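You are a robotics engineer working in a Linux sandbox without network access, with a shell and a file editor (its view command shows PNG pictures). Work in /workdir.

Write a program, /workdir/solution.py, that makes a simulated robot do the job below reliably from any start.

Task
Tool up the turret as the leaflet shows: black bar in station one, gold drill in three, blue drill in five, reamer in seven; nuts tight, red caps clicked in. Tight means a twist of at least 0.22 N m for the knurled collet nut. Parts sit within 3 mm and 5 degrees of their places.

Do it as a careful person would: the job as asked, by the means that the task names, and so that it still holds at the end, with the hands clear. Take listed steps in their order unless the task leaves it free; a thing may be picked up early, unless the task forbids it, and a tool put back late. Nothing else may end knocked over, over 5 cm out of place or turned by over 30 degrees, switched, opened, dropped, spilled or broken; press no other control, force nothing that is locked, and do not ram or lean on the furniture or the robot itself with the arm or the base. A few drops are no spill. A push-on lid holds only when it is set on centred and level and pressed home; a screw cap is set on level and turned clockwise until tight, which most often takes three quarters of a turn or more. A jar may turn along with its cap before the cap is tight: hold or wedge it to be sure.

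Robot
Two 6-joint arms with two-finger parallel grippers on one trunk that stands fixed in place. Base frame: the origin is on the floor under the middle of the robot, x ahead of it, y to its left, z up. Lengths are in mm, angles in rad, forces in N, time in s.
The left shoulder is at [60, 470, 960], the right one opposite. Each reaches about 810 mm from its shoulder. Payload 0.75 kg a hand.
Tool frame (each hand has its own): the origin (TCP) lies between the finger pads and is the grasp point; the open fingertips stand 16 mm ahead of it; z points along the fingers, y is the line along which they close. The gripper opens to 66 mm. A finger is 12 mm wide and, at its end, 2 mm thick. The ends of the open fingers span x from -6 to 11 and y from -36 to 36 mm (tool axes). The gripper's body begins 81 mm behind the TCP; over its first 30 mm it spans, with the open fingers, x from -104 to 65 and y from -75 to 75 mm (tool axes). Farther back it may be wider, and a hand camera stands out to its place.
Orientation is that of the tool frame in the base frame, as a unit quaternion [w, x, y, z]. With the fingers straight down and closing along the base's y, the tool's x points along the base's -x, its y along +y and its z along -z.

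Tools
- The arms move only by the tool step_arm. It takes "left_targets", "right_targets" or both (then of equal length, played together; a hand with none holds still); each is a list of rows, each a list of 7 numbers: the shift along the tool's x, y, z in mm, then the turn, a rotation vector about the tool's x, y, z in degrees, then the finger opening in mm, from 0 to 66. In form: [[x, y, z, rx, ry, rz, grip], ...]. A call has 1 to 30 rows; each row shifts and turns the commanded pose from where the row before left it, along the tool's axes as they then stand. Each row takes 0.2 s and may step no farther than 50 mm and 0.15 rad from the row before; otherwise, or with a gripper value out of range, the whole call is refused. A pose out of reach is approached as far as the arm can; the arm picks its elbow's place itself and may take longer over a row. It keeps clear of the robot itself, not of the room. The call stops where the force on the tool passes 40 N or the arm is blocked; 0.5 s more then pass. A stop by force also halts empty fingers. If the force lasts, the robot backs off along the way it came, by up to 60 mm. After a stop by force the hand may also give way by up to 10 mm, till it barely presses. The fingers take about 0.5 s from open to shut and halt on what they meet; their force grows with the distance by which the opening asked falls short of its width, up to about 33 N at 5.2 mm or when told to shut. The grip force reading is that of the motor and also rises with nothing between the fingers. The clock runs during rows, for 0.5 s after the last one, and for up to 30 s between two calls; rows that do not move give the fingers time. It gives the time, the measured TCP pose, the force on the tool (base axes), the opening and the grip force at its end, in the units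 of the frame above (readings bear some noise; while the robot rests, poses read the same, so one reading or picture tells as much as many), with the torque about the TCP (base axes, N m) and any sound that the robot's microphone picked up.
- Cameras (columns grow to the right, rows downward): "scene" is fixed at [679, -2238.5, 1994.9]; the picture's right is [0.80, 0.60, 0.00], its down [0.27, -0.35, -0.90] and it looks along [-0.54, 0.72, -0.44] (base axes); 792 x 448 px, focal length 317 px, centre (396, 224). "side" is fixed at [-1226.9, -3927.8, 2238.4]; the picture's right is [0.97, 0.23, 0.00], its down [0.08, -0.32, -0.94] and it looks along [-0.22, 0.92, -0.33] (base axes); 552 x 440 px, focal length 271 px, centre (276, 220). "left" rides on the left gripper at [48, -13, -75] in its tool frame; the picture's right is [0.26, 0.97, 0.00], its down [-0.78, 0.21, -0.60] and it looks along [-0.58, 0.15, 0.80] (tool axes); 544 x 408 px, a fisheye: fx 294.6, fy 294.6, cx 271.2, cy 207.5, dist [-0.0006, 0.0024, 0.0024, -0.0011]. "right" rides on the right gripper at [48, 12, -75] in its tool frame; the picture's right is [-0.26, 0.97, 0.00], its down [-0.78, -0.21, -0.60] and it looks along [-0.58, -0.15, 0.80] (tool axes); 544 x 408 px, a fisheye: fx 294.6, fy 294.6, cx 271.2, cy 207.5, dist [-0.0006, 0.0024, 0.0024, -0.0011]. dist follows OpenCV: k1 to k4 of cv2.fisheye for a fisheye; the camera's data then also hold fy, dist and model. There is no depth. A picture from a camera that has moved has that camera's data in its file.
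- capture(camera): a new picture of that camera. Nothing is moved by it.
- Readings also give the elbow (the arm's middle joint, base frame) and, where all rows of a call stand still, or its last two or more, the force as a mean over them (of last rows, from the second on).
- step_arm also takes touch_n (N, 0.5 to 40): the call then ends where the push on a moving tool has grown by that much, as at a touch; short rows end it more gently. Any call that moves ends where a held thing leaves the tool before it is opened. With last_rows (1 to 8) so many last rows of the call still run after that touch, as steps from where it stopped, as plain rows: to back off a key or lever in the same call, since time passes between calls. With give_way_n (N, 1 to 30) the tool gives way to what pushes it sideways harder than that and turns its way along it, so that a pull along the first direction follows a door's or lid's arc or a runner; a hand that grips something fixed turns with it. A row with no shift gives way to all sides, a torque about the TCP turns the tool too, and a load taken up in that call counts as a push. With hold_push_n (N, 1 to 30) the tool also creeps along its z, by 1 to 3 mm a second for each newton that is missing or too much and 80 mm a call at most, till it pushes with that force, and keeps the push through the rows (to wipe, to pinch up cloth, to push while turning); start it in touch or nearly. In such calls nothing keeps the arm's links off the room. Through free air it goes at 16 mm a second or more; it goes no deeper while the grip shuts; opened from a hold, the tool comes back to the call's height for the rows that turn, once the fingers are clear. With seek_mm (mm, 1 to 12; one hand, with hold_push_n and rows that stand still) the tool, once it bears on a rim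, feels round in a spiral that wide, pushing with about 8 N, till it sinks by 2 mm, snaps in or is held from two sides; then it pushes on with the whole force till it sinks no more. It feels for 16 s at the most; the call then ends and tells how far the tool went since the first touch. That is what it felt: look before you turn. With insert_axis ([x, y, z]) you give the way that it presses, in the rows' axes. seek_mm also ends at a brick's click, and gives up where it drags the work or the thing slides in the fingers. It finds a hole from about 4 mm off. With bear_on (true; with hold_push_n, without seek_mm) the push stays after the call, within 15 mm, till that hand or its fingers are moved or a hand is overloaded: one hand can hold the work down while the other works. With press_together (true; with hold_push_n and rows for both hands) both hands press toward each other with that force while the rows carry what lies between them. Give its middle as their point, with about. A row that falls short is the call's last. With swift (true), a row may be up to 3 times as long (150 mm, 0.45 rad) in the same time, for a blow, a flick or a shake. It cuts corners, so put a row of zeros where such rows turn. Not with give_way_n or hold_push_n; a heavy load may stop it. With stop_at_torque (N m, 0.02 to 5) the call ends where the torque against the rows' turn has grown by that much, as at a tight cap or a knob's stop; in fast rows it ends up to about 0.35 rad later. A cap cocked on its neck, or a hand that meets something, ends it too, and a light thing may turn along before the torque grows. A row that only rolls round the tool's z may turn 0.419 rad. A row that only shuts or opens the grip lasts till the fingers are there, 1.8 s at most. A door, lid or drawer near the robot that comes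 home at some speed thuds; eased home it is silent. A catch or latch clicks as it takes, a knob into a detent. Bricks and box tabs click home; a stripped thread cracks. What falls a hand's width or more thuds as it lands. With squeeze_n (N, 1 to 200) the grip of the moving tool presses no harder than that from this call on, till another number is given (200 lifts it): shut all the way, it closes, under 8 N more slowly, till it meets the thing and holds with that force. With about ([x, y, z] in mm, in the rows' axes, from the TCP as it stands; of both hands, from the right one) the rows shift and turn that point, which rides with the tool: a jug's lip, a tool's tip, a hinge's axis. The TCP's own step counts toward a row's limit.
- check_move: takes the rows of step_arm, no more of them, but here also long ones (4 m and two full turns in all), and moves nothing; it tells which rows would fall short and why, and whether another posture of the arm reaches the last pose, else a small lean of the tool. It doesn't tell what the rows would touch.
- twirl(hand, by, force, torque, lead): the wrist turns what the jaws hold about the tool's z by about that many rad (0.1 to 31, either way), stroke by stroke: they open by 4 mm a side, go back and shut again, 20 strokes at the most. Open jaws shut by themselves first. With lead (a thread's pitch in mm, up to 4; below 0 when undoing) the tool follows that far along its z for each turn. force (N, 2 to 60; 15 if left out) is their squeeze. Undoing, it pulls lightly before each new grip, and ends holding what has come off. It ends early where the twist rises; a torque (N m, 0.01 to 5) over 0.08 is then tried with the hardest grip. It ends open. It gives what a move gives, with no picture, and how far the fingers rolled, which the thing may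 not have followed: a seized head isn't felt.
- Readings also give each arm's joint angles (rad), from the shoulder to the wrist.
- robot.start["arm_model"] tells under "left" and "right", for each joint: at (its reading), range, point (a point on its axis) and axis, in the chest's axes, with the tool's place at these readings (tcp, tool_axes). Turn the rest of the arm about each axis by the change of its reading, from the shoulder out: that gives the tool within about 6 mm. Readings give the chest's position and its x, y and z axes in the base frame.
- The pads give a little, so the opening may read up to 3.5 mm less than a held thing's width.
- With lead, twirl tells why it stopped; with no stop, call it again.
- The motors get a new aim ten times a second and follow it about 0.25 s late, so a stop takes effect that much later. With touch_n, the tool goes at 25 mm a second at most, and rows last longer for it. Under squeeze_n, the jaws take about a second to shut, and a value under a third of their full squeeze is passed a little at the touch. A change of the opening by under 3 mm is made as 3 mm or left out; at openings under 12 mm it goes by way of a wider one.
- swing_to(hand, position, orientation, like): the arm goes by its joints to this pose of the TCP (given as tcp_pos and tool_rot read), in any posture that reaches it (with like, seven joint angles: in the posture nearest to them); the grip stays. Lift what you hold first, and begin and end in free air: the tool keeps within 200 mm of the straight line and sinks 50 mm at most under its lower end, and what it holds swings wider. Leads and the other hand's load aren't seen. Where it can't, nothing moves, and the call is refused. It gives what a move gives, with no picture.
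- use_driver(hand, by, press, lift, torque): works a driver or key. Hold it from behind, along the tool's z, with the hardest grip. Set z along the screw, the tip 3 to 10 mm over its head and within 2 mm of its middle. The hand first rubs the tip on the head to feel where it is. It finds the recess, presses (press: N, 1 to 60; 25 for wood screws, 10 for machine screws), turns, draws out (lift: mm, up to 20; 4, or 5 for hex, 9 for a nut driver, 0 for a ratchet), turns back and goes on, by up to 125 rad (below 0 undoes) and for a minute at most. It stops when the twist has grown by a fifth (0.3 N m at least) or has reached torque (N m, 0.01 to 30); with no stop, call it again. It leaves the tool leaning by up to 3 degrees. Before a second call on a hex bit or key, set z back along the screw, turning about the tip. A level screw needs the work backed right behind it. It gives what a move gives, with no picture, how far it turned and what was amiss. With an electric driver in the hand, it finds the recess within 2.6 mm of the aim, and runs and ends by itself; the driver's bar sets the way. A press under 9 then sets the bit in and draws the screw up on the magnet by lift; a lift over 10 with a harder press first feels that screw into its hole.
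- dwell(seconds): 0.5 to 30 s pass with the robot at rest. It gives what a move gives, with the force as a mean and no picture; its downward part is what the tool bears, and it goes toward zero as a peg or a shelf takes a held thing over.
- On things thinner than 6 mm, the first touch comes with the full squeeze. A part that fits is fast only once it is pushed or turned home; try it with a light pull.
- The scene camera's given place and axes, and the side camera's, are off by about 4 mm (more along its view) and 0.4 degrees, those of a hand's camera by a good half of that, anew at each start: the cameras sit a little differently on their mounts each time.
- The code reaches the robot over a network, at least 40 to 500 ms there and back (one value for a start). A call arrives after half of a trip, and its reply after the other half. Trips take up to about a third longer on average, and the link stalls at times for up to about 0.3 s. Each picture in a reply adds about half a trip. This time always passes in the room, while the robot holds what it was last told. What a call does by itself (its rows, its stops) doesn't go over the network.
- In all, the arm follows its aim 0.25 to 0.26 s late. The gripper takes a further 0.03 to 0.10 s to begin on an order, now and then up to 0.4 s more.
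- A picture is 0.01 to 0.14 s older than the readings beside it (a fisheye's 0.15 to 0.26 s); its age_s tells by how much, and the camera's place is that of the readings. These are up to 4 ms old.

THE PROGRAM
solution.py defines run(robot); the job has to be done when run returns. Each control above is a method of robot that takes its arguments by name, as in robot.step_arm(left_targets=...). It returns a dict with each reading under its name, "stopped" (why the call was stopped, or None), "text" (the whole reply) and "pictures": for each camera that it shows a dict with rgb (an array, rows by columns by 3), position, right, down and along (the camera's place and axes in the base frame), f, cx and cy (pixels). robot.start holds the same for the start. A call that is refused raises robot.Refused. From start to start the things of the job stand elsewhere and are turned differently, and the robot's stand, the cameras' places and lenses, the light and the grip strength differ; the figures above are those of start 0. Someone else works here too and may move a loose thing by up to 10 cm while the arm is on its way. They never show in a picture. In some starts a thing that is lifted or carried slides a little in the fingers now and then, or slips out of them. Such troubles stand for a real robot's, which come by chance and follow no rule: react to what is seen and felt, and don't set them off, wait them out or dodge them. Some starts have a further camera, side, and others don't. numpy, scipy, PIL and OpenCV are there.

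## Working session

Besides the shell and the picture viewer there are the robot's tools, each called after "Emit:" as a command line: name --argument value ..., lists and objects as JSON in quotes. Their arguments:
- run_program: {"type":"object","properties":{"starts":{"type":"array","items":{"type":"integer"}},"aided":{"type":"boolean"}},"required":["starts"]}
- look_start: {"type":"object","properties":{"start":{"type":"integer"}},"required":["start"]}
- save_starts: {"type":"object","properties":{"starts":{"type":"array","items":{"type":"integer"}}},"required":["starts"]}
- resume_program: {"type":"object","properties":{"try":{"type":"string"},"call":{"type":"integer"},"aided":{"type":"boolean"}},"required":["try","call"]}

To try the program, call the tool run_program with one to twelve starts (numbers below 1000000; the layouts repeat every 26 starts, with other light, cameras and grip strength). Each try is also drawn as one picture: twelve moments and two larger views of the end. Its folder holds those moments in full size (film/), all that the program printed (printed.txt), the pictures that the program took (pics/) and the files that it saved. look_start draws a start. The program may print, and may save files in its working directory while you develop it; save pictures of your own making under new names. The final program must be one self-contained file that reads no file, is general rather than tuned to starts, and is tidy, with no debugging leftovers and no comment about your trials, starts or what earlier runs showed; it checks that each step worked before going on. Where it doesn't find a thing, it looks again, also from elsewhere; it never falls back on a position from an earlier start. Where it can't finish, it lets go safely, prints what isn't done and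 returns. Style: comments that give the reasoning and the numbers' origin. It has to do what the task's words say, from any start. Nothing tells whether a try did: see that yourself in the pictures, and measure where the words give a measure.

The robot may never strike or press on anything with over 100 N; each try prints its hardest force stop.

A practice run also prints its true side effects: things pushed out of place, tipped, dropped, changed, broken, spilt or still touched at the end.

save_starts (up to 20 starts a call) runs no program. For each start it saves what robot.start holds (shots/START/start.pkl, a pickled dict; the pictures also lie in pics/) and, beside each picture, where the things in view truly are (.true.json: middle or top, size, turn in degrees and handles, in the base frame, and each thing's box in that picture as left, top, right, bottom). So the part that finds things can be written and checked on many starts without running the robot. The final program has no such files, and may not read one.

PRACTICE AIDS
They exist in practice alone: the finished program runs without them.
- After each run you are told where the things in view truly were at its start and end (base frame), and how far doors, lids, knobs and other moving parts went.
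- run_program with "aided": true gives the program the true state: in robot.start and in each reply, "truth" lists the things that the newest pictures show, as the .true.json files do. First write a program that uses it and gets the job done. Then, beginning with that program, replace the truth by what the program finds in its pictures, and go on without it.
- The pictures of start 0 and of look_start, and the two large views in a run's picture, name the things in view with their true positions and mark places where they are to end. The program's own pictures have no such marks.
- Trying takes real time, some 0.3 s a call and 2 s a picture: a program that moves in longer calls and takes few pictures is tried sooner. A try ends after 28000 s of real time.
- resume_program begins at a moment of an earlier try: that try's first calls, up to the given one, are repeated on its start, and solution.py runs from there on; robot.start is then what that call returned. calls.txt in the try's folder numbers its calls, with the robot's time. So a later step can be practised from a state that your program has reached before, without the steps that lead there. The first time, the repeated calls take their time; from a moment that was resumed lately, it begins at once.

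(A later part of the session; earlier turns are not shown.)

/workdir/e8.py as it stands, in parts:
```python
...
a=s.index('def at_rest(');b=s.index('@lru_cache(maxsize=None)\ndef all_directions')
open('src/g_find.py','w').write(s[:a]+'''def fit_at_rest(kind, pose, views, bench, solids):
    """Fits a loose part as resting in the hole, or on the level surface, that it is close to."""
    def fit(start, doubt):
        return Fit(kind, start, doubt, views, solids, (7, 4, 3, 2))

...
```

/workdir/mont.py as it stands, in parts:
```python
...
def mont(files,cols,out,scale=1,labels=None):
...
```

Emit:
run_program --starts '[300,301,302,303,304,305,306,307,308,309,310,311]' --aided false

```text
start 300: the program ran to its end; ended at 2268 s after 1366 calls; force stops 0; side effects: none; picture: runs/067_start300/film.png
truly, at the start (base frame, mm): boring holder middle [435.0, 285.0, 775.0], turned -149.0 degrees; reducing sleeve middle [347.0, -126.0, 759.0], turned 26.0 degrees; boring holder middle [497.0, 61.0, 775.0], turned -17.0 degrees; reducing sleeve middle [621.0, -186.0, 759.0], turned 74.0 degrees; collet holder middle [683.0, 208.0, 778.0], turned -89.0 degrees; spring collet middle [305.0, -354.0, 759.0], turned -139.0 degrees; collet holder middle [564.0, 271.0, 778.0], turned -21.0 degrees; spring collet middle [318.0, -425.0, 759.0], turned 56.0 degrees; twist drill middle [555.0, -272.0, 801.0], turned -90.0 degrees; boring bar middle [555.0, -327.0, 794.0], turned -90.0 degrees; short spot drill middle [555.0, -437.0, 785.0], turned -90.0 degrees; knurled collet nut middle [364.0, 191.0, 753.0], turned 18.0 degrees; knurled collet nut middle [396.0, 56.0, 753.0], turned 112.0 degrees; blanking cap middle [333.0, -204.0, 754.0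], turned -106.0 degrees; blanking cap middle [502.0, -404.0, 754.0], turned 92.0 degrees; blanking cap middle [615.0, -315.0, 754.0], turned 129.0 degrees
truly, at the end (base frame, mm): boring holder middle [578.0, -80.0, 801.0], turned 51.0 degrees; reducing sleeve middle [413.0, -80.0, 827.0], turned -116.0 degrees; boring holder middle [412.0, -80.0, 801.0], turned 4.0 degrees; reducing sleeve middle [579.0, -80.0, 827.0], turned 57.0 degrees; collet holder middle [495.0, -163.0, 804.0], turned 121.0 degrees; spring collet middle [495.0, 3.0, 835.0], turned -121.0 degrees; collet holder middle [495.0, 3.0, 804.0], turned -20.0 degrees; twist drill middle [496.0, -163.0, 872.0], turned -33.0 degrees; boring bar middle [413.0, -80.0, 855.0], turned -62.0 degrees; reamer middle [495.0, 3.0, 867.0], turned -31.0 degrees; short spot drill middle [578.0, -80.0, 846.0], turned -176.0 degrees; knurled collet nut middle [495.0, 3.0, 845.0], turned -104.0 degrees; knurled collet nut middle [495.0, -163.0, 845.0], turned -134.0 degrees; blanking cap middle [436.0, -139.0, 802.0], turned -132.0 degrees; blanking cap middle [554.0, -21.0, 802.0], turned 119.0 degrees; blanking cap middle [436.0, -21.0, 802.0], turned -157.0 degrees
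The turret is tooled up.

start 301: the program ran to its end; ended at 1814 s after 1237 calls; force stops 0; side effects: none; picture: runs/067_start301/film.png
truly, at the start (base frame, mm): boring holder middle [316.0, 409.0, 775.0], turned -46.0 degrees; reducing sleeve middle [455.0, -211.0, 759.0], turned 174.0 degrees; boring holder middle [456.0, 521.0, 775.0], turned 149.0 degrees; reducing sleeve middle [285.0, -96.0, 759.0], turned 139.0 degrees; collet holder middle [602.0, 410.0, 778.0], turned 37.0 degrees; spring collet middle [594.0, 67.0, 759.0], turned -86.0 degrees; collet holder middle [556.0, 220.0, 778.0], turned 141.0 degrees; spring collet middle [291.0, -247.0, 759.0], turned -157.0 degrees; twist drill middle [505.0, -73.0, 801.0], turned -90.0 degrees; boring bar middle [505.0, -127.0, 794.0], turned -90.0 degrees; reamer middle [505.0, -182.0, 796.0], turned -90.0 degrees; short spot drill middle [505.0, -238.0, 785.0], turned -90.0 degrees; knurled collet nut middle [290.0, 315.0, 753.0], turned -145.0 degrees; knurled collet nut middle [329.0, 523.0, 753.0], turned -78.0 degrees; blanking cap middle [627.0, -174.0, 754.0], turned -164.0 degrees; blanking cap middle [304.0, 30.0, 754.0], turned 117.0 degrees
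truly, at the end (base frame, mm): boring holder middle [362.0, 120.0, 801.0], turned 169.0 degrees; reducing sleeve middle [361.0, 120.0, 827.0], turned 79.0 degrees; boring holder middle [528.0, 120.0, 801.0], turned -153.0 degrees; reducing sleeve middle [528.0, 120.0, 827.0], turned 163.0 degrees; collet holder middle [445.0, 203.0, 804.0], turned -79.0 degrees; collet holder middle [445.0, 37.0, 804.0], turned -115.0 degrees; twist drill middle [446.0, 38.0, 872.0], turned 84.0 degrees; boring bar middle [361.0, 120.0, 855.0], turned -113.0 degrees; reamer middle [445.0, 203.0, 867.0], turned 78.0 degrees; short spot drill middle [528.0, 120.0, 846.0], turned 27.0 degrees; knurled collet nut middle [445.0, 37.0, 845.0], turned 175.0 degrees; knurled collet nut middle [445.0, 203.0, 845.0], turned -95.0 degrees; blanking cap middle [504.0, 179.0, 802.0], turned -78.0 degrees; blanking cap middle [504.0, 61.0, 802.0], turned 15.0 degrees; blanking cap middle [386.0, 61.0, 802.0], turned -93.0 degrees; blanking cap middle [386.0, 179.0, 802.0], turned 160.0 degrees
The turret is tooled up.

start 302: the program ran to its end; ended at 1885 s after 1148 calls; force stops 0; side effects: none; picture: runs/067_start302/film.png
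truly, at the start (base frame, mm): boring holder middle [548.0, 337.0, 775.0], turned -157.0 degrees; reducing sleeve middle [461.0, -422.0, 759.0], turned -56.0 degrees; boring holder middle [592.0, 241.0, 775.0], turned 41.0 degrees; reducing sleeve middle [616.0, -353.0, 759.0], turned 103.0 degrees; collet holder middle [523.0, 102.0, 778.0], turned -31.0 degrees; spring collet middle [605.0, -237.0, 759.0], turned 8.0 degrees; collet holder middle [284.0, 183.0, 778.0], turned -111.0 degrees; spring collet middle [587.0, -160.0, 759.0], turned 164.0 degrees; twist drill middle [505.0, -223.0, 801.0], turned -90.0 degrees; boring bar middle [505.0, -277.0, 794.0], turned -90.0 degrees; reamer middle [505.0, -332.0, 796.0], turned -90.0 degrees; short spot drill middle [505.0, -388.0, 785.0], turned -90.0 degrees; knurled collet nut middle [281.0, 43.0, 753.0], turned 19.0 degrees; knurled collet nut middle [433.0, 377.0, 753.0], turned 5.0 degrees; blanking cap middle [301.0, -144.0, 754.0], turned -56.0 degrees; blanking cap middle [689.0, -357.0, 754.0], turned -61.0 degrees
truly, at the end (base frame, mm): boring holder middle [528.0, -30.0, 801.0], turned -75.0 degrees; reducing sleeve middle [528.0, -30.0, 827.0], turned 104.0 degrees; boring holder middle [362.0, -30.0, 801.0], turned 7.0 degrees; reducing sleeve middle [363.0, -30.0, 827.0], turned 147.0 degrees; collet holder middle [445.0, -113.0, 804.0], turned 46.0 degrees; collet holder middle [445.0, 53.0, 804.0], turned 17.0 degrees; spring collet middle [446.0, 53.0, 835.0], turned 164.0 degrees; twist drill middle [445.0, -112.0, 872.0], turned 85.0 degrees; boring bar middle [363.0, -30.0, 855.0], turned 157.0 degrees; reamer middle [446.0, 53.0, 867.0], turned -171.0 degrees; short spot drill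 middle [529.0, -30.0, 846.0], turned 75.0 degrees; knurled collet nut middle [445.0, -113.0, 845.0], turned 37.0 degrees; knurled collet nut middle [445.0, 53.0, 845.0], turned 75.0 degrees; blanking cap middle [504.0, 29.0, 802.0], turned 64.0 degrees; blanking cap middle [386.0, 29.0, 802.0], turned 28.0 degrees; blanking cap middle [386.0, -89.0, 802.0], turned 59.0 degrees
At the spring collet of station 3: the right arm was stopped in row 1 (right hand): the held thing left the tool; the commanded pose is now the measured one.
The turret is tooled up.

start 303: the program ran to its end; ended at 2105 s after 1374 calls; force stops 7, the hardest at 40 N; side effects: none; picture: runs/067_start303/film.png
truly, at the start (base frame, mm): boring holder middle [488.0, 286.0, 775.0], turned -13.0 degrees; reducing sleeve middle [314.0, -380.0, 759.0], turned 8.0 degrees; boring holder middle [580.0, 270.0, 775.0], turned -96.0 degrees; collet holder middle [633.0, 83.0, 778.0], turned -175.0 degrees; spring collet middle [447.0, -540.0, 759.0], turned -136.0 degrees; collet holder middle [630.0, 9.0, 778.0], turned 158.0 degrees; spring collet middle [406.0, -193.0, 759.0], turned 41.0 degrees; twist drill middle [555.0, -272.0, 801.0], turned -90.0 degrees; boring bar middle [555.0, -327.0, 794.0], turned -90.0 degrees; reamer middle [555.0, -382.0, 796.0], turned -90.0 degrees; knurled collet nut middle [346.0, 32.0, 753.0], turned 115.0 degrees; knurled collet nut middle [368.0, 174.0, 753.0], turned -113.0 degrees; blanking cap middle [705.0, -450.0, 754.0], turned 172.0 degrees; blanking cap middle [344.0, -219.0, 754.0], turned -74.0 degrees; blanking cap middle [604.0, -448.0, 754.0], turned -36.0 degrees; blanking cap middle [319.0, -431.0, 754.0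], turned 107.0 degrees
truly, at the end (base frame, mm): boring holder middle [578.0, -80.0, 801.0], turned 131.0 degrees; reducing sleeve middle [578.0, -80.0, 827.0], turned 146.0 degrees; boring holder middle [412.0, -80.0, 801.0], turned -59.0 degrees; reducing sleeve middle [412.0, -80.0, 827.0], turned -24.0 degrees; collet holder middle [495.0, 3.0, 804.0], turned -78.0 degrees; collet holder middle [495.0, -163.0, 804.0], turned 32.0 degrees; twist drill middle [495.0, -162.0, 872.0], turned 12.0 degrees; boring bar middle [412.0, -79.0, 855.0], turned -35.0 degrees; reamer middle [495.0, 3.0, 867.0], turned -31.0 degrees; short spot drill middle [578.0, -80.0, 846.0], turned 43.0 degrees; knurled collet nut middle [495.0, -163.0, 845.0], turned 155.0 degrees; knurled collet nut middle [495.0, 3.0, 845.0], turned 134.0 degrees; blanking cap middle [554.0, -21.0, 802.0], turned -162.0 degrees; blanking cap middle [436.0, -139.0, 802.0], turned -47.0 degrees; blanking cap middle [436.0, -21.0, 802.0], turned 7.0 degrees; blanking cap middle [554.0, -138.0, 802.0], turned -129.0 degrees
At the collet holder of station 3: the collet holder does not come up.
The turret is tooled up.

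start 304: the program ran to its end; ended at 2184 s after 1548 calls; force stops 0; side effects: none; picture: runs/067_start304/film.png
truly, at the start (base frame, mm): boring holder middle [661.0, 294.0, 775.0], turned 109.0 degrees; reducing sleeve middle [301.0, 30.0, 759.0], turned -146.0 degrees; boring holder middle [402.0, 185.0, 775.0], turned 81.0 degrees; reducing sleeve middle [354.0, 51.0, 759.0], turned -170.0 degrees; collet holder middle [373.0, 105.0, 778.0], turned 91.0 degrees; spring collet middle [644.0, -195.0, 759.0], turned 116.0 degrees; collet holder middle [639.0, 393.0, 778.0], turned -54.0 degrees; spring collet middle [494.0, -450.0, 759.0], turned -153.0 degrees; twist drill middle [555.0, -173.0, 801.0], turned -90.0 degrees; boring bar middle [555.0, -227.0, 794.0], turned -90.0 degrees; reamer middle [555.0, -282.0, 796.0], turned -90.0 degrees; knurled collet nut middle [312.0, 197.0, 753.0], turned -3.0 degrees; knurled collet nut middle [386.0, 301.0, 753.0], turned 1.0 degrees; blanking cap middle [673.0, -293.0, 754.0], turned 57.0 degrees; blanking cap middle [339.0, -104.0, 754.0], turned 156.0 degrees; blanking cap middle [427.0, -453.0, 754.0], turned 165.0 degrees
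truly, at the end (base frame, mm): boring holder middle [412.0, 20.0, 801.0], turned 81.0 degrees; reducing sleeve middle [578.0, 20.0, 827.0], turned 159.0 degrees; boring holder middle [578.0, 20.0, 801.0], turned -153.0 degrees; reducing sleeve middle [412.0, 21.0, 827.0], turned -159.0 degrees; collet holder middle [495.0, -63.0, 804.0], turned -90.0 degrees; collet holder middle [495.0, 103.0, 804.0], turned 23.0 degrees; spring collet middle [495.0, 104.0, 835.0], turned 136.0 degrees; twist drill middle [495.0, -62.0, 872.0], turned 167.0 degrees; boring bar middle [412.0, 21.0, 855.0], turned 19.0 degrees; reamer middle [495.0, 104.0, 867.0], turned -25.0 degrees; short spot drill middle [578.0, 20.0, 846.0], turned -160.0 degrees; knurled collet nut middle [495.0, -63.0, 845.0], turned 84.0 degrees; knurled collet nut middle [495.0, 103.0, 845.0], turned 166.0 degrees; blanking cap middle [554.0, 79.0, 802.0], turned 138.0 degrees; blanking cap middle [436.0, 79.0, 802.0], turned 84.0 degrees; blanking cap middle [436.0, -39.0, 802.0], turned -100.0 degrees
At the spring collet of station 7: a spring collet has been moved.
At the reducing sleeve of station 5: the left arm was stopped in row 4 (left hand): the held thing left the tool; the commanded pose is now the measured one.
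The turret is tooled up.

start 305: the program ran to its end; ended at 2969 s after 1524 calls; force stops 0; side effects: none; picture: runs/067_start305/film.png
truly, at the start (base frame, mm): boring holder middle [651.0, 228.0, 775.0], turned 82.0 degrees; reducing sleeve middle [344.0, 59.0, 759.0], turned -10.0 degrees; boring holder middle [564.0, 364.0, 775.0], turned 95.0 degrees; collet holder middle [386.0, 347.0, 778.0], turned -13.0 degrees; spring collet middle [592.0, -166.0, 759.0], turned -123.0 degrees; collet holder middle [364.0, 246.0, 778.0], turned -26.0 degrees; spring collet middle [348.0, -191.0, 759.0], turned 178.0 degrees; twist drill middle [555.0, -222.0, 801.0], turned -90.0 degrees; knurled collet nut middle [325.0, 169.0, 753.0], turned 170.0 degrees; knurled collet nut middle [732.0, 215.0, 753.0], turned -146.0 degrees; blanking cap middle [313.0, -300.0, 754.0], turned 47.0 degrees; blanking cap middle [333.0, -104.0, 754.0], turned -25.0 degrees; blanking cap middle [353.0, -11.0, 754.0], turned -95.0 degrees; blanking cap middle [386.0, -158.0, 754.0], turned 24.0 degrees; leaflet middle [744.0, -96.0, 873.0], turned -86.0 degrees
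truly, at the end (base frame, mm): boring holder middle [412.0, -30.0, 801.0], turned -94.0 degrees; reducing sleeve middle [412.0, -30.0, 827.0], turned -106.0 degrees; boring holder middle [578.0, -30.0, 801.0], turned -7.0 degrees; reducing sleeve middle [579.0, -29.0, 827.0], turned -165.0 degrees; collet holder middle [495.0, -113.0, 804.0], turned -84.0 degrees; collet holder middle [495.0, 53.0, 804.0], turned -138.0 degrees; spring collet middle [496.0, 54.0, 835.0], turned 131.0 degrees; twist drill middle [495.0, -113.0, 872.0], turned 104.0 degrees; boring bar middle [412.0, -30.0, 855.0], turned -56.0 degrees; reamer middle [496.0, 54.0, 867.0], turned -36.0 degrees; short spot drill middle [579.0, -29.0, 846.0], turned -166.0 degrees; knurled collet nut middle [495.0, 53.0, 845.0], turned 46.0 degrees; knurled collet nut middle [495.0, -113.0, 845.0], turned 15.0 degrees; blanking cap middle [554.0, -88.0, 802.0], turned -78.0 degrees; blanking cap middle [436.0, -89.0, 802.0], turned 103.0 degrees; blanking cap middle [554.0, 29.0, 802.0], turned -142.0 degrees
At the red cap of station 2: a red cap has been moved.
At the red cap of station 8: the fingers did not close on the red cap.
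At the boring holder of station 5: the right arm was stopped in row 5 (right hand): the held thing left the tool; the commanded pose is now the measured one.
At the boring holder of station 1: the boring holder has slipped in the fingers.
The turret is tooled up.

start 306: the program ran to its end; ended at 2304 s after 1338 calls; force stops 0; side effects: none; picture: runs/067_start306/film.png
truly, at the start (base frame, mm): boring holder middle [315.0, 137.0, 775.0], turned -122.0 degrees; reducing sleeve middle [633.0, -313.0, 759.0], turned 168.0 degrees; boring holder middle [348.0, 228.0, 775.0], turned -92.0 degrees; reducing sleeve middle [626.0, -373.0, 759.0], turned -16.0 degrees; collet holder middle [426.0, 332.0, 778.0], turned 43.0 degrees; spring collet middle [502.0, -175.0, 759.0], turned 127.0 degrees; collet holder middle [601.0, 104.0, 778.0], turned 75.0 degrees; spring collet middle [499.0, -262.0, 759.0], turned -44.0 degrees; twist drill middle [555.0, -222.0, 801.0], turned -90.0 degrees; boring bar middle [555.0, -277.0, 794.0], turned -90.0 degrees; reamer middle [555.0, -332.0, 796.0], turned -90.0 degrees; knurled collet nut middle [422.0, 139.0, 753.0], turned -61.0 degrees; knurled collet nut middle [335.0, -42.0, 753.0], turned -135.0 degrees; blanking cap middle [345.0, 33.0, 754.0], turned -51.0 degrees; blanking cap middle [516.0, -466.0, 754.0], turned -21.0 degrees; blanking cap middle [329.0, -404.0, 754.0], turned 122.0 degrees
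truly, at the end (base frame, mm): boring holder middle [578.0, -30.0, 801.0], turned -137.0 degrees; reducing sleeve middle [412.0, -31.0, 827.0], turned -152.0 degrees; boring holder middle [412.0, -30.0, 801.0], turned 119.0 degrees; reducing sleeve middle [578.0, -29.0, 827.0], turned -48.0 degrees; collet holder middle [495.0, -113.0, 804.0], turned 35.0 degrees; collet holder middle [495.0, 53.0, 804.0], turned 37.0 degrees; spring collet middle [495.0, 53.0, 835.0], turned 32.0 degrees; twist drill middle [495.0, -113.0, 872.0], turned 81.0 degrees; boring bar middle [412.0, -30.0, 855.0], turned -50.0 degrees; reamer middle [495.0, 53.0, 867.0], turned -171.0 degrees; short spot drill middle [578.0, -29.0, 846.0], turned -166.0 degrees; knurled collet nut middle [495.0, -113.0, 845.0], turned 75.0 degrees; knurled collet nut middle [495.0, 53.0, 845.0], turned 165.0 degrees; blanking cap middle [554.0, 29.0, 802.0], turned -123.0 degrees; blanking cap middle [436.0, -89.0, 802.0], turned 68.0 degrees; blanking cap middle [436.0, 29.0, 802.0], turned -24.0 degrees
At the red cap of station 2: a red cap has been moved.
The turret is tooled up.

start 307: the program ran to its end; ended at 1914 s after 1147 calls; force stops 0; side effects: none; picture: runs/067_start307/film.png
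truly, at the start (base frame, mm): boring holder middle [647.0, 306.0, 775.0], turned -77.0 degrees; reducing sleeve middle [560.0, -289.0, 759.0], turned 76.0 degrees; boring holder middle [296.0, 242.0, 775.0], turned 164.0 degrees; reducing sleeve middle [429.0, -119.0, 759.0], turned -55.0 degrees; collet holder middle [484.0, 449.0, 778.0], turned -78.0 degrees; spring collet middle [556.0, -372.0, 759.0], turned -16.0 degrees; collet holder middle [294.0, 393.0, 778.0], turned -57.0 degrees; spring collet middle [454.0, -268.0, 759.0], turned -167.0 degrees; twist drill middle [505.0, -172.0, 801.0], turned -90.0 degrees; boring bar middle [505.0, -227.0, 794.0], turned -90.0 degrees; reamer middle [505.0, -282.0, 796.0], turned -90.0 degrees; short spot drill middle [505.0, -337.0, 785.0], turned -90.0 degrees; knurled collet nut middle [358.0, -105.0, 753.0], turned -175.0 degrees; knurled collet nut middle [285.0, 16.0, 753.0], turned 31.0 degrees; blanking cap middle [402.0, -449.0, 754.0], turned -1.0 degrees; blanking cap middle [588.0, -230.0, 754.0], turned 86.0 degrees
truly, at the end (base frame, mm): boring holder middle [362.0, 20.0, 801.0], turned -121.0 degrees; reducing sleeve middle [362.0, 20.0, 827.0], turned 96.0 degrees; boring holder middle [528.0, 20.0, 801.0], turned 39.0 degrees; reducing sleeve middle [529.0, 20.0, 827.0], turned -123.0 degrees; collet holder middle [445.0, 103.0, 804.0], turned 20.0 degrees; collet holder middle [445.0, -63.0, 804.0], turned 163.0 degrees; twist drill middle [445.0, -63.0, 872.0], turned -107.0 degrees; boring bar middle [363.0, 20.0, 855.0], turned -159.0 degrees; reamer middle [445.0, 103.0, 867.0], turned 53.0 degrees; short spot drill middle [528.0, 20.0, 846.0], turned 179.0 degrees; knurled collet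 nut middle [445.0, 103.0, 845.0], turned -14.0 degrees; knurled collet nut middle [445.0, -63.0, 845.0], turned 35.0 degrees; blanking cap middle [504.0, -38.0, 802.0], turned -81.0 degrees; blanking cap middle [386.0, 79.0, 802.0], turned 71.0 degrees; blanking cap middle [504.0, 79.0, 802.0], turned 30.0 degrees; blanking cap middle [386.0, -39.0, 802.0], turned 9.0 degrees
At the red cap of station 4: a collet nut has been moved.
The turret is tooled up.

start 308: the program ran to its end; ended at 2326 s after 1263 calls; force stops 0; side effects: none; picture: runs/067_start308/film.png
truly, at the start (base frame, mm): boring holder middle [469.0, 421.0, 775.0], turned -70.0 degrees; reducing sleeve middle [414.0, 131.0, 759.0], turned -83.0 degrees; boring holder middle [396.0, 343.0, 775.0], turned -14.0 degrees; collet holder middle [331.0, 98.0, 778.0], turned 36.0 degrees; spring collet middle [308.0, -389.0, 759.0], turned 100.0 degrees; collet holder middle [630.0, 52.0, 778.0], turned -32.0 degrees; spring collet middle [344.0, -146.0, 759.0], turned 116.0 degrees; twist drill middle [555.0, -223.0, 801.0], turned -90.0 degrees; boring bar middle [555.0, -277.0, 794.0], turned -90.0 degrees; reamer middle [555.0, -332.0, 796.0], turned -90.0 degrees; short spot drill middle [555.0, -388.0, 785.0], turned -90.0 degrees; knurled collet nut middle [348.0, 176.0, 753.0], turned 168.0 degrees; knurled collet nut middle [641.0, 128.0, 753.0], turned 40.0 degrees; blanking cap middle [507.0, -176.0, 754.0], turned -61.0 degrees; blanking cap middle [320.0, -509.0, 754.0], turned -128.0 degrees; blanking cap middle [598.0, -448.0, 754.0], turned 50.0 degrees
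truly, at the end (base frame, mm): boring holder middle [412.0, -30.0, 801.0], turned -78.0 degrees; reducing sleeve middle [412.0, -30.0, 827.0], turned 163.0 degrees; boring holder middle [578.0, -30.0, 801.0], turned -147.0 degrees; reducing sleeve middle [578.0, -30.0, 827.0], turned -124.0 degrees; collet holder middle [495.0, 53.0, 804.0], turned -64.0 degrees; collet holder middle [495.0, -113.0, 804.0], turned 78.0 degrees; spring collet middle [496.0, 53.0, 835.0], turned 26.0 degrees; twist drill middle [495.0, -113.0, 872.0], turned 20.0 degrees; boring bar middle [411.0, -29.0, 855.0], turned -79.0 degrees; reamer middle [496.0, 53.0, 867.0], turned -102.0 degrees; short spot drill middle [578.0, -30.0, 846.0], turned -163.0 degrees; knurled collet nut middle [495.0, 53.0, 845.0], turned 18.0 degrees; knurled collet nut middle [495.0, -113.0, 845.0], turned -175.0 degrees; blanking cap middle [436.0, 29.0, 802.0], turned 14.0 degrees; blanking cap middle [554.0, -89.0, 802.0], turned 176.0 degrees; blanking cap middle [554.0, 29.0, 802.0], turned 12.0 degrees
At the boring holder of station 1: the boring holder is not where it was.
The turret is tooled up.

start 309: the program ran to its end; ended at 1875 s after 1287 calls; force stops 1, the hardest at 40 N; side effects: none; picture: runs/067_start309/film.png
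truly, at the start (base frame, mm): boring holder middle [388.0, 159.0, 775.0], turned -94.0 degrees; reducing sleeve middle [339.0, -30.0, 759.0], turned 164.0 degrees; boring holder middle [638.0, 147.0, 775.0], turned 67.0 degrees; reducing sleeve middle [339.0, -505.0, 759.0], turned 146.0 degrees; collet holder middle [616.0, 320.0, 778.0], turned 106.0 degrees; collet holder middle [478.0, 110.0, 778.0], turned -93.0 degrees; spring collet middle [628.0, -157.0, 759.0], turned -46.0 degrees; twist drill middle [555.0, -222.0, 801.0], turned -90.0 degrees; boring bar middle [555.0, -277.0, 794.0], turned -90.0 degrees; knurled collet nut middle [379.0, 304.0, 753.0], turned 110.0 degrees; knurled collet nut middle [545.0, 369.0, 753.0], turned -93.0 degrees; blanking cap middle [313.0, -273.0, 754.0], turned 106.0 degrees; blanking cap middle [508.0, -174.0, 754.0], turned 173.0 degrees; blanking cap middle [314.0, -341.0, 754.0], turned -128.0 degrees; blanking cap middle [325.0, -195.0, 754.0], turned 144.0 degrees
truly, at the end (base frame, mm): boring holder middle [578.0, -30.0, 801.0], turned -136.0 degrees; reducing sleeve middle [413.0, -30.0, 827.0], turned 146.0 degrees; boring holder middle [412.0, -30.0, 801.0], turned 45.0 degrees; reducing sleeve middle [578.0, -30.0, 827.0], turned -69.0 degrees; collet holder middle [495.0, 53.0, 804.0], turned -141.0 degrees; spring collet middle [495.0, 54.0, 835.0], turned 125.0 degrees; collet holder middle [495.0, -113.0, 804.0], turned 123.0 degrees; twist drill middle [494.0, -114.0, 872.0], turned 95.0 degrees; boring bar middle [412.0, -30.0, 855.0], turned 10.0 degrees; reamer middle [495.0, 54.0, 867.0], turned -27.0 degrees; short spot drill middle [578.0, -30.0, 846.0], turned -173.0 degrees; knurled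 collet nut middle [495.0, 53.0, 845.0], turned -44.0 degrees; knurled collet nut middle [495.0, -113.0, 845.0], turned 76.0 degrees; blanking cap middle [554.0, -88.0, 802.0], turned -143.0 degrees; blanking cap middle [436.0, 29.0, 802.0], turned -128.0 degrees; blanking cap middle [554.0, 29.0, 802.0], turned -13.0 degrees
At the reducing sleeve of station 5: the right arm was stopped in row 4 (right hand): the force on the tool passed its limit at 40 N (the readings are from after the stop); the commanded pose is now the measured one.
The turret is tooled up.

start 310: the program ran to its end; ended at 2104 s after 1371 calls; force stops 0; side effects: none; picture: runs/067_start310/film.png
truly, at the start (base frame, mm): boring holder middle [705.0, 177.0, 781.0], turned 121.0 degrees; reducing sleeve middle [675.0, -166.0, 759.0], turned -111.0 degrees; boring holder middle [632.0, 97.0, 775.0], turned 17.0 degrees; reducing sleeve middle [646.0, -280.0, 759.0], turned 169.0 degrees; collet holder middle [343.0, 89.0, 778.0], turned -142.0 degrees; spring collet middle [324.0, -107.0, 759.0], turned -25.0 degrees; collet holder middle [629.0, 365.0, 778.0], turned 9.0 degrees; spring collet middle [317.0, -333.0, 759.0], turned -170.0 degrees; twist drill middle [555.0, -173.0, 801.0], turned -90.0 degrees; boring bar middle [555.0, -227.0, 794.0], turned -90.0 degrees; reamer middle [555.0, -282.0, 796.0], turned -90.0 degrees; short spot drill middle [555.0, -338.0, 785.0], turned -90.0 degrees; knurled collet nut middle [381.0, 198.0, 753.0], turned 78.0 degrees; knurled collet nut middle [379.0, 367.0, 753.0], turned -134.0 degrees; blanking cap middle [325.0, 9.0, 754.0], turned -60.0 degrees; blanking cap middle [510.0, -241.0, 754.0], turned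 -102.0 degrees
truly, at the end (base frame, mm): boring holder middle [412.0, 20.0, 801.0], turned 174.0 degrees; reducing sleeve middle [411.0, 19.0, 827.0], turned -93.0 degrees; boring holder middle [578.0, 20.0, 801.0], turned 51.0 degrees; reducing sleeve middle [578.0, 20.0, 827.0], turned 137.0 degrees; collet holder middle [495.0, -63.0, 804.0], turned 52.0 degrees; collet holder middle [495.0, 103.0, 804.0], turned 3.0 degrees; twist drill middle [496.0, -63.0, 872.0], turned 149.0 degrees; boring bar middle [411.0, 19.0, 855.0], turned 17.0 degrees; reamer middle [496.0, 104.0, 867.0], turned -85.0 degrees; short spot drill middle [578.0, 20.0, 846.0], turned -163.0 degrees; knurled collet nut middle [495.0, 103.0, 845.0], turned -164.0 degrees; knurled collet nut middle [495.0, -63.0, 845.0], turned 76.0 degrees; blanking cap middle [436.0, -39.0, 802.0], turned -148.0 degrees; blanking cap middle [554.0, 79.0, 802.0], turned -52.0 degrees; blanking cap middle [436.0, 79.0, 802.0], turned -44.0 degrees; blanking cap middle [554.0, -39.0, 802.0], turned 52.0 degrees
The turret is tooled up.

start 311: the program ran to its end; ended at 1858 s after 1182 calls; force stops 0; side effects: none; picture: runs/067_start311/film.png
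truly, at the start (base frame, mm): boring holder middle [627.0, 105.0, 775.0], turned -104.0 degrees; reducing sleeve middle [349.0, -170.0, 759.0], turned 105.0 degrees; boring holder middle [325.0, -59.0, 775.0], turned 108.0 degrees; reducing sleeve middle [356.0, 22.0, 759.0], turned -64.0 degrees; collet holder middle [672.0, 244.0, 778.0], turned -105.0 degrees; spring collet middle [616.0, -118.0, 759.0], turned 28.0 degrees; collet holder middle [470.0, 360.0, 778.0], turned -132.0 degrees; spring collet middle [641.0, -231.0, 759.0], turned 46.0 degrees; twist drill middle [555.0, -222.0, 801.0], turned -90.0 degrees; boring bar middle [555.0, -277.0, 794.0], turned -90.0 degrees; knurled collet nut middle [397.0, 125.0, 753.0], turned -101.0 degrees; knurled collet nut middle [325.0, 82.0, 753.0], turned -88.0 degrees; blanking cap middle [321.0, -393.0, 754.0], turned -75.0 degrees; blanking cap middle [723.0, -370.0, 754.0], turned 131.0 degrees; blanking cap middle [309.0, -292.0, 754.0], turned -87.0 degrees; blanking cap middle [446.0, -499.0, 754.0], turned 104.0 degrees
truly, at the end (base frame, mm): boring holder middle [412.0, -30.0, 801.0], turned -110.0 degrees; reducing sleeve middle [578.0, -30.0, 827.0], turned -51.0 degrees; boring holder middle [578.0, -30.0, 801.0], turned 175.0 degrees; reducing sleeve middle [412.0, -30.0, 827.0], turned -135.0 degrees; collet holder middle [495.0, 53.0, 804.0], turned 1.0 degrees; collet holder middle [495.0, -113.0, 804.0], turned -169.0 degrees; twist drill middle [495.0, -113.0, 872.0], turned 28.0 degrees; boring bar middle [412.0, -30.0, 855.0], turned -77.0 degrees; reamer middle [495.0, 54.0, 867.0], turned -6.0 degrees; short spot drill middle [578.0, -30.0, 846.0], turned -168.0 degrees; knurled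 collet nut middle [495.0, -113.0, 845.0], turned 65.0 degrees; knurled collet nut middle [495.0, 53.0, 845.0], turned -74.0 degrees; blanking cap middle [554.0, 29.0, 802.0], turned 64.0 degrees; blanking cap middle [436.0, 29.0, 802.0], turned -173.0 degrees; blanking cap middle [436.0, -89.0, 802.0], turned 148.0 degrees; blanking cap middle [554.0, -88.0, 802.0], turned -74.0 degrees
At the red cap of station 2: a red cap has been moved.
The turret is tooled up.
```

```bash
cd /workdir; ls runs/067_start300/pics | tail -8; ls runs/067_start300/film; cat mont.py; cat runs/067_start300/pics/$(ls runs/067_start300/pics | grep json | tail -1)
```

```text
896_right.json
896_right.png
908_right.json
908_right.png
921_right.json
921_right.png
924_right.json
924_right.png
00_0s.png
01_62s.png
02_111s.png
03_207s.png
04_329s.png
05_510s.png
06_824s.png
07_1020s.png
08_1254s.png
09_1548s.png
10_1905s.png
11_2268s.png
import sys,cv2,numpy as np
def mont(files,cols,out,scale=1,labels=None):
    ims=[cv2.imread(f) if isinstance(f,str) else f for f in files]
    h=max(i.shape[0] for i in ims);w=max(i.shape[1] for i in ims)
    rows=(len(ims)+cols-1)//cols
    M=np.zeros((rows*h,cols*w,3),np.uint8)
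    for k,i in enumerate(ims):
        i=i.copy()
        lab=labels[k] if labels else (files[k][-32:] if isinstance(files[k],str) else '')
        cv2.putText(i,lab,(3,12),0,0.4,(0,255,255),1)
        M[k//cols*h:k//cols*h+i.shape[0],k%cols*w:k%cols*w+i.shape[1]]=i
    if scale!=1: M=cv2.resize(M,None,fx=scale,fy=scale,interpolation=cv2.INTER_CUBIC if scale>1 else cv2.INTER_AREA)
    cv2.imwrite(out,M)
if __name__=='__main__':
    mont(sys.argv[4:],int(sys.argv[2]),sys.argv[1],float(sys.argv[3]))
{"position": [523.4, -263.5, 940.5], "right": [-0.9799, -0.1393, 0.1428], "down": [0.0665, 0.4468, 0.8921], "along": [-0.1881, 0.8836, -0.4286], "f": 294.6, "cx": 271.2, "cy": 207.5, "fy": 294.6, "dist": [-0.0006, 0.0024, 0.0024, -0.0011], "model": "fisheye", "age_s": 0.17}
```

View /workdir/runs/067_start305/film.png

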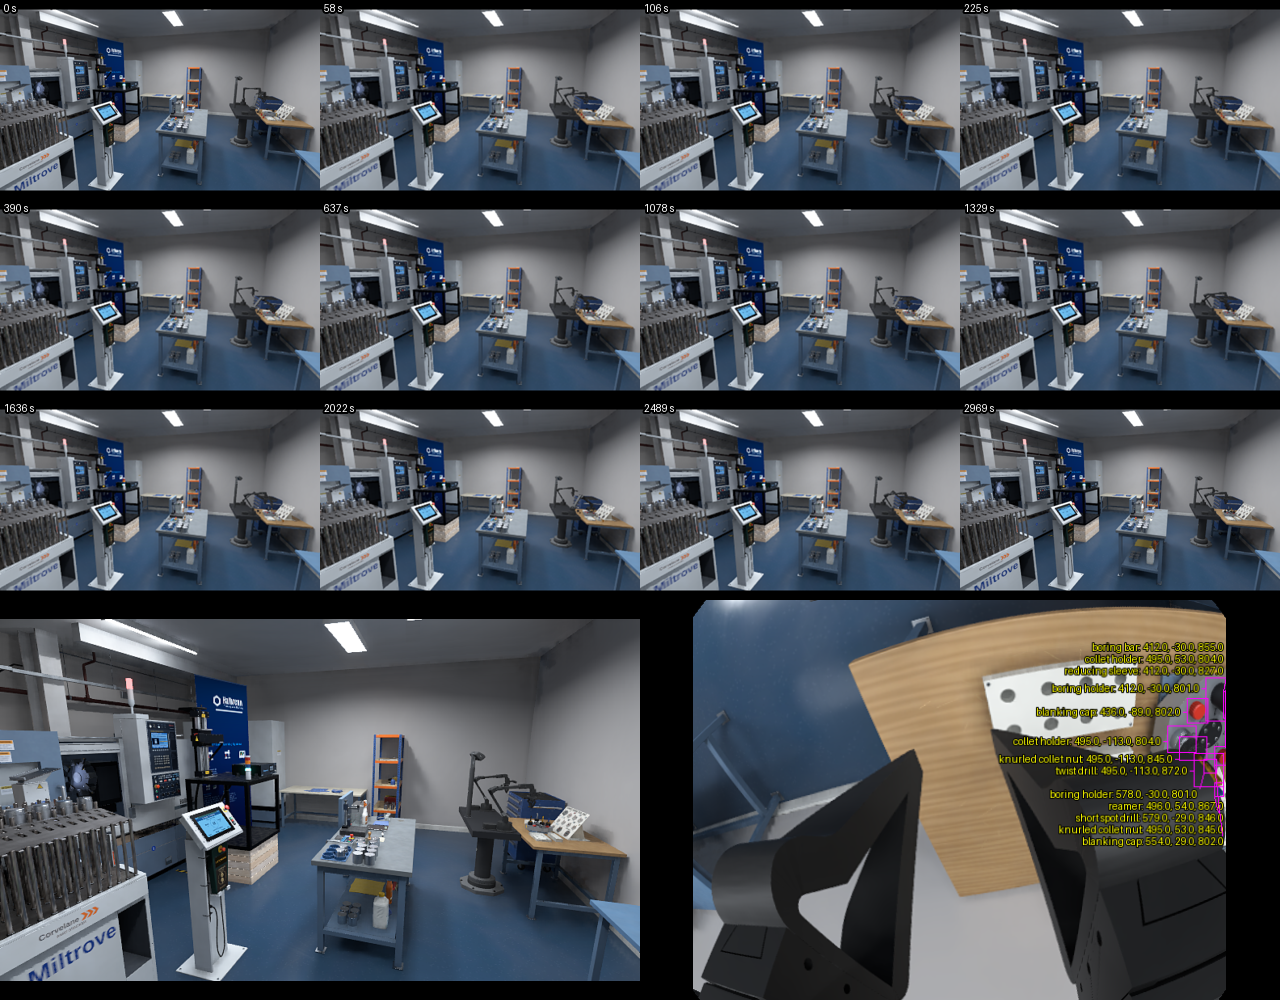

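```bash
cd /workdir; cat > t111.py <<'E'
import sys,glob,os,cv2,numpy as np
from mont import mont
run=sys.argv[1];ims=[];labs=[]
for d in sorted(glob.glob(f'runs/{run}_start*')):
    fs=sorted(glob.glob(d+'/pics/*.png'),key=lambda f:int(os.path.basename(f).split('_')[0]))
    L=[f for f in fs if 'left' in f][-2];R=[f for f in fs if 'right' in f][-2]
    for f in (L,R):
        im=cv2.imread(f)[10:250,130:420];ims.append((255*(im/255)**.8).astype(np.uint8));labs.append(d[-3:]+' '+os.path.basename(f))
mont(ims,6,'v/a.png',1,labs)
E
python3 t111.py 067
```

```text
(no output)
```

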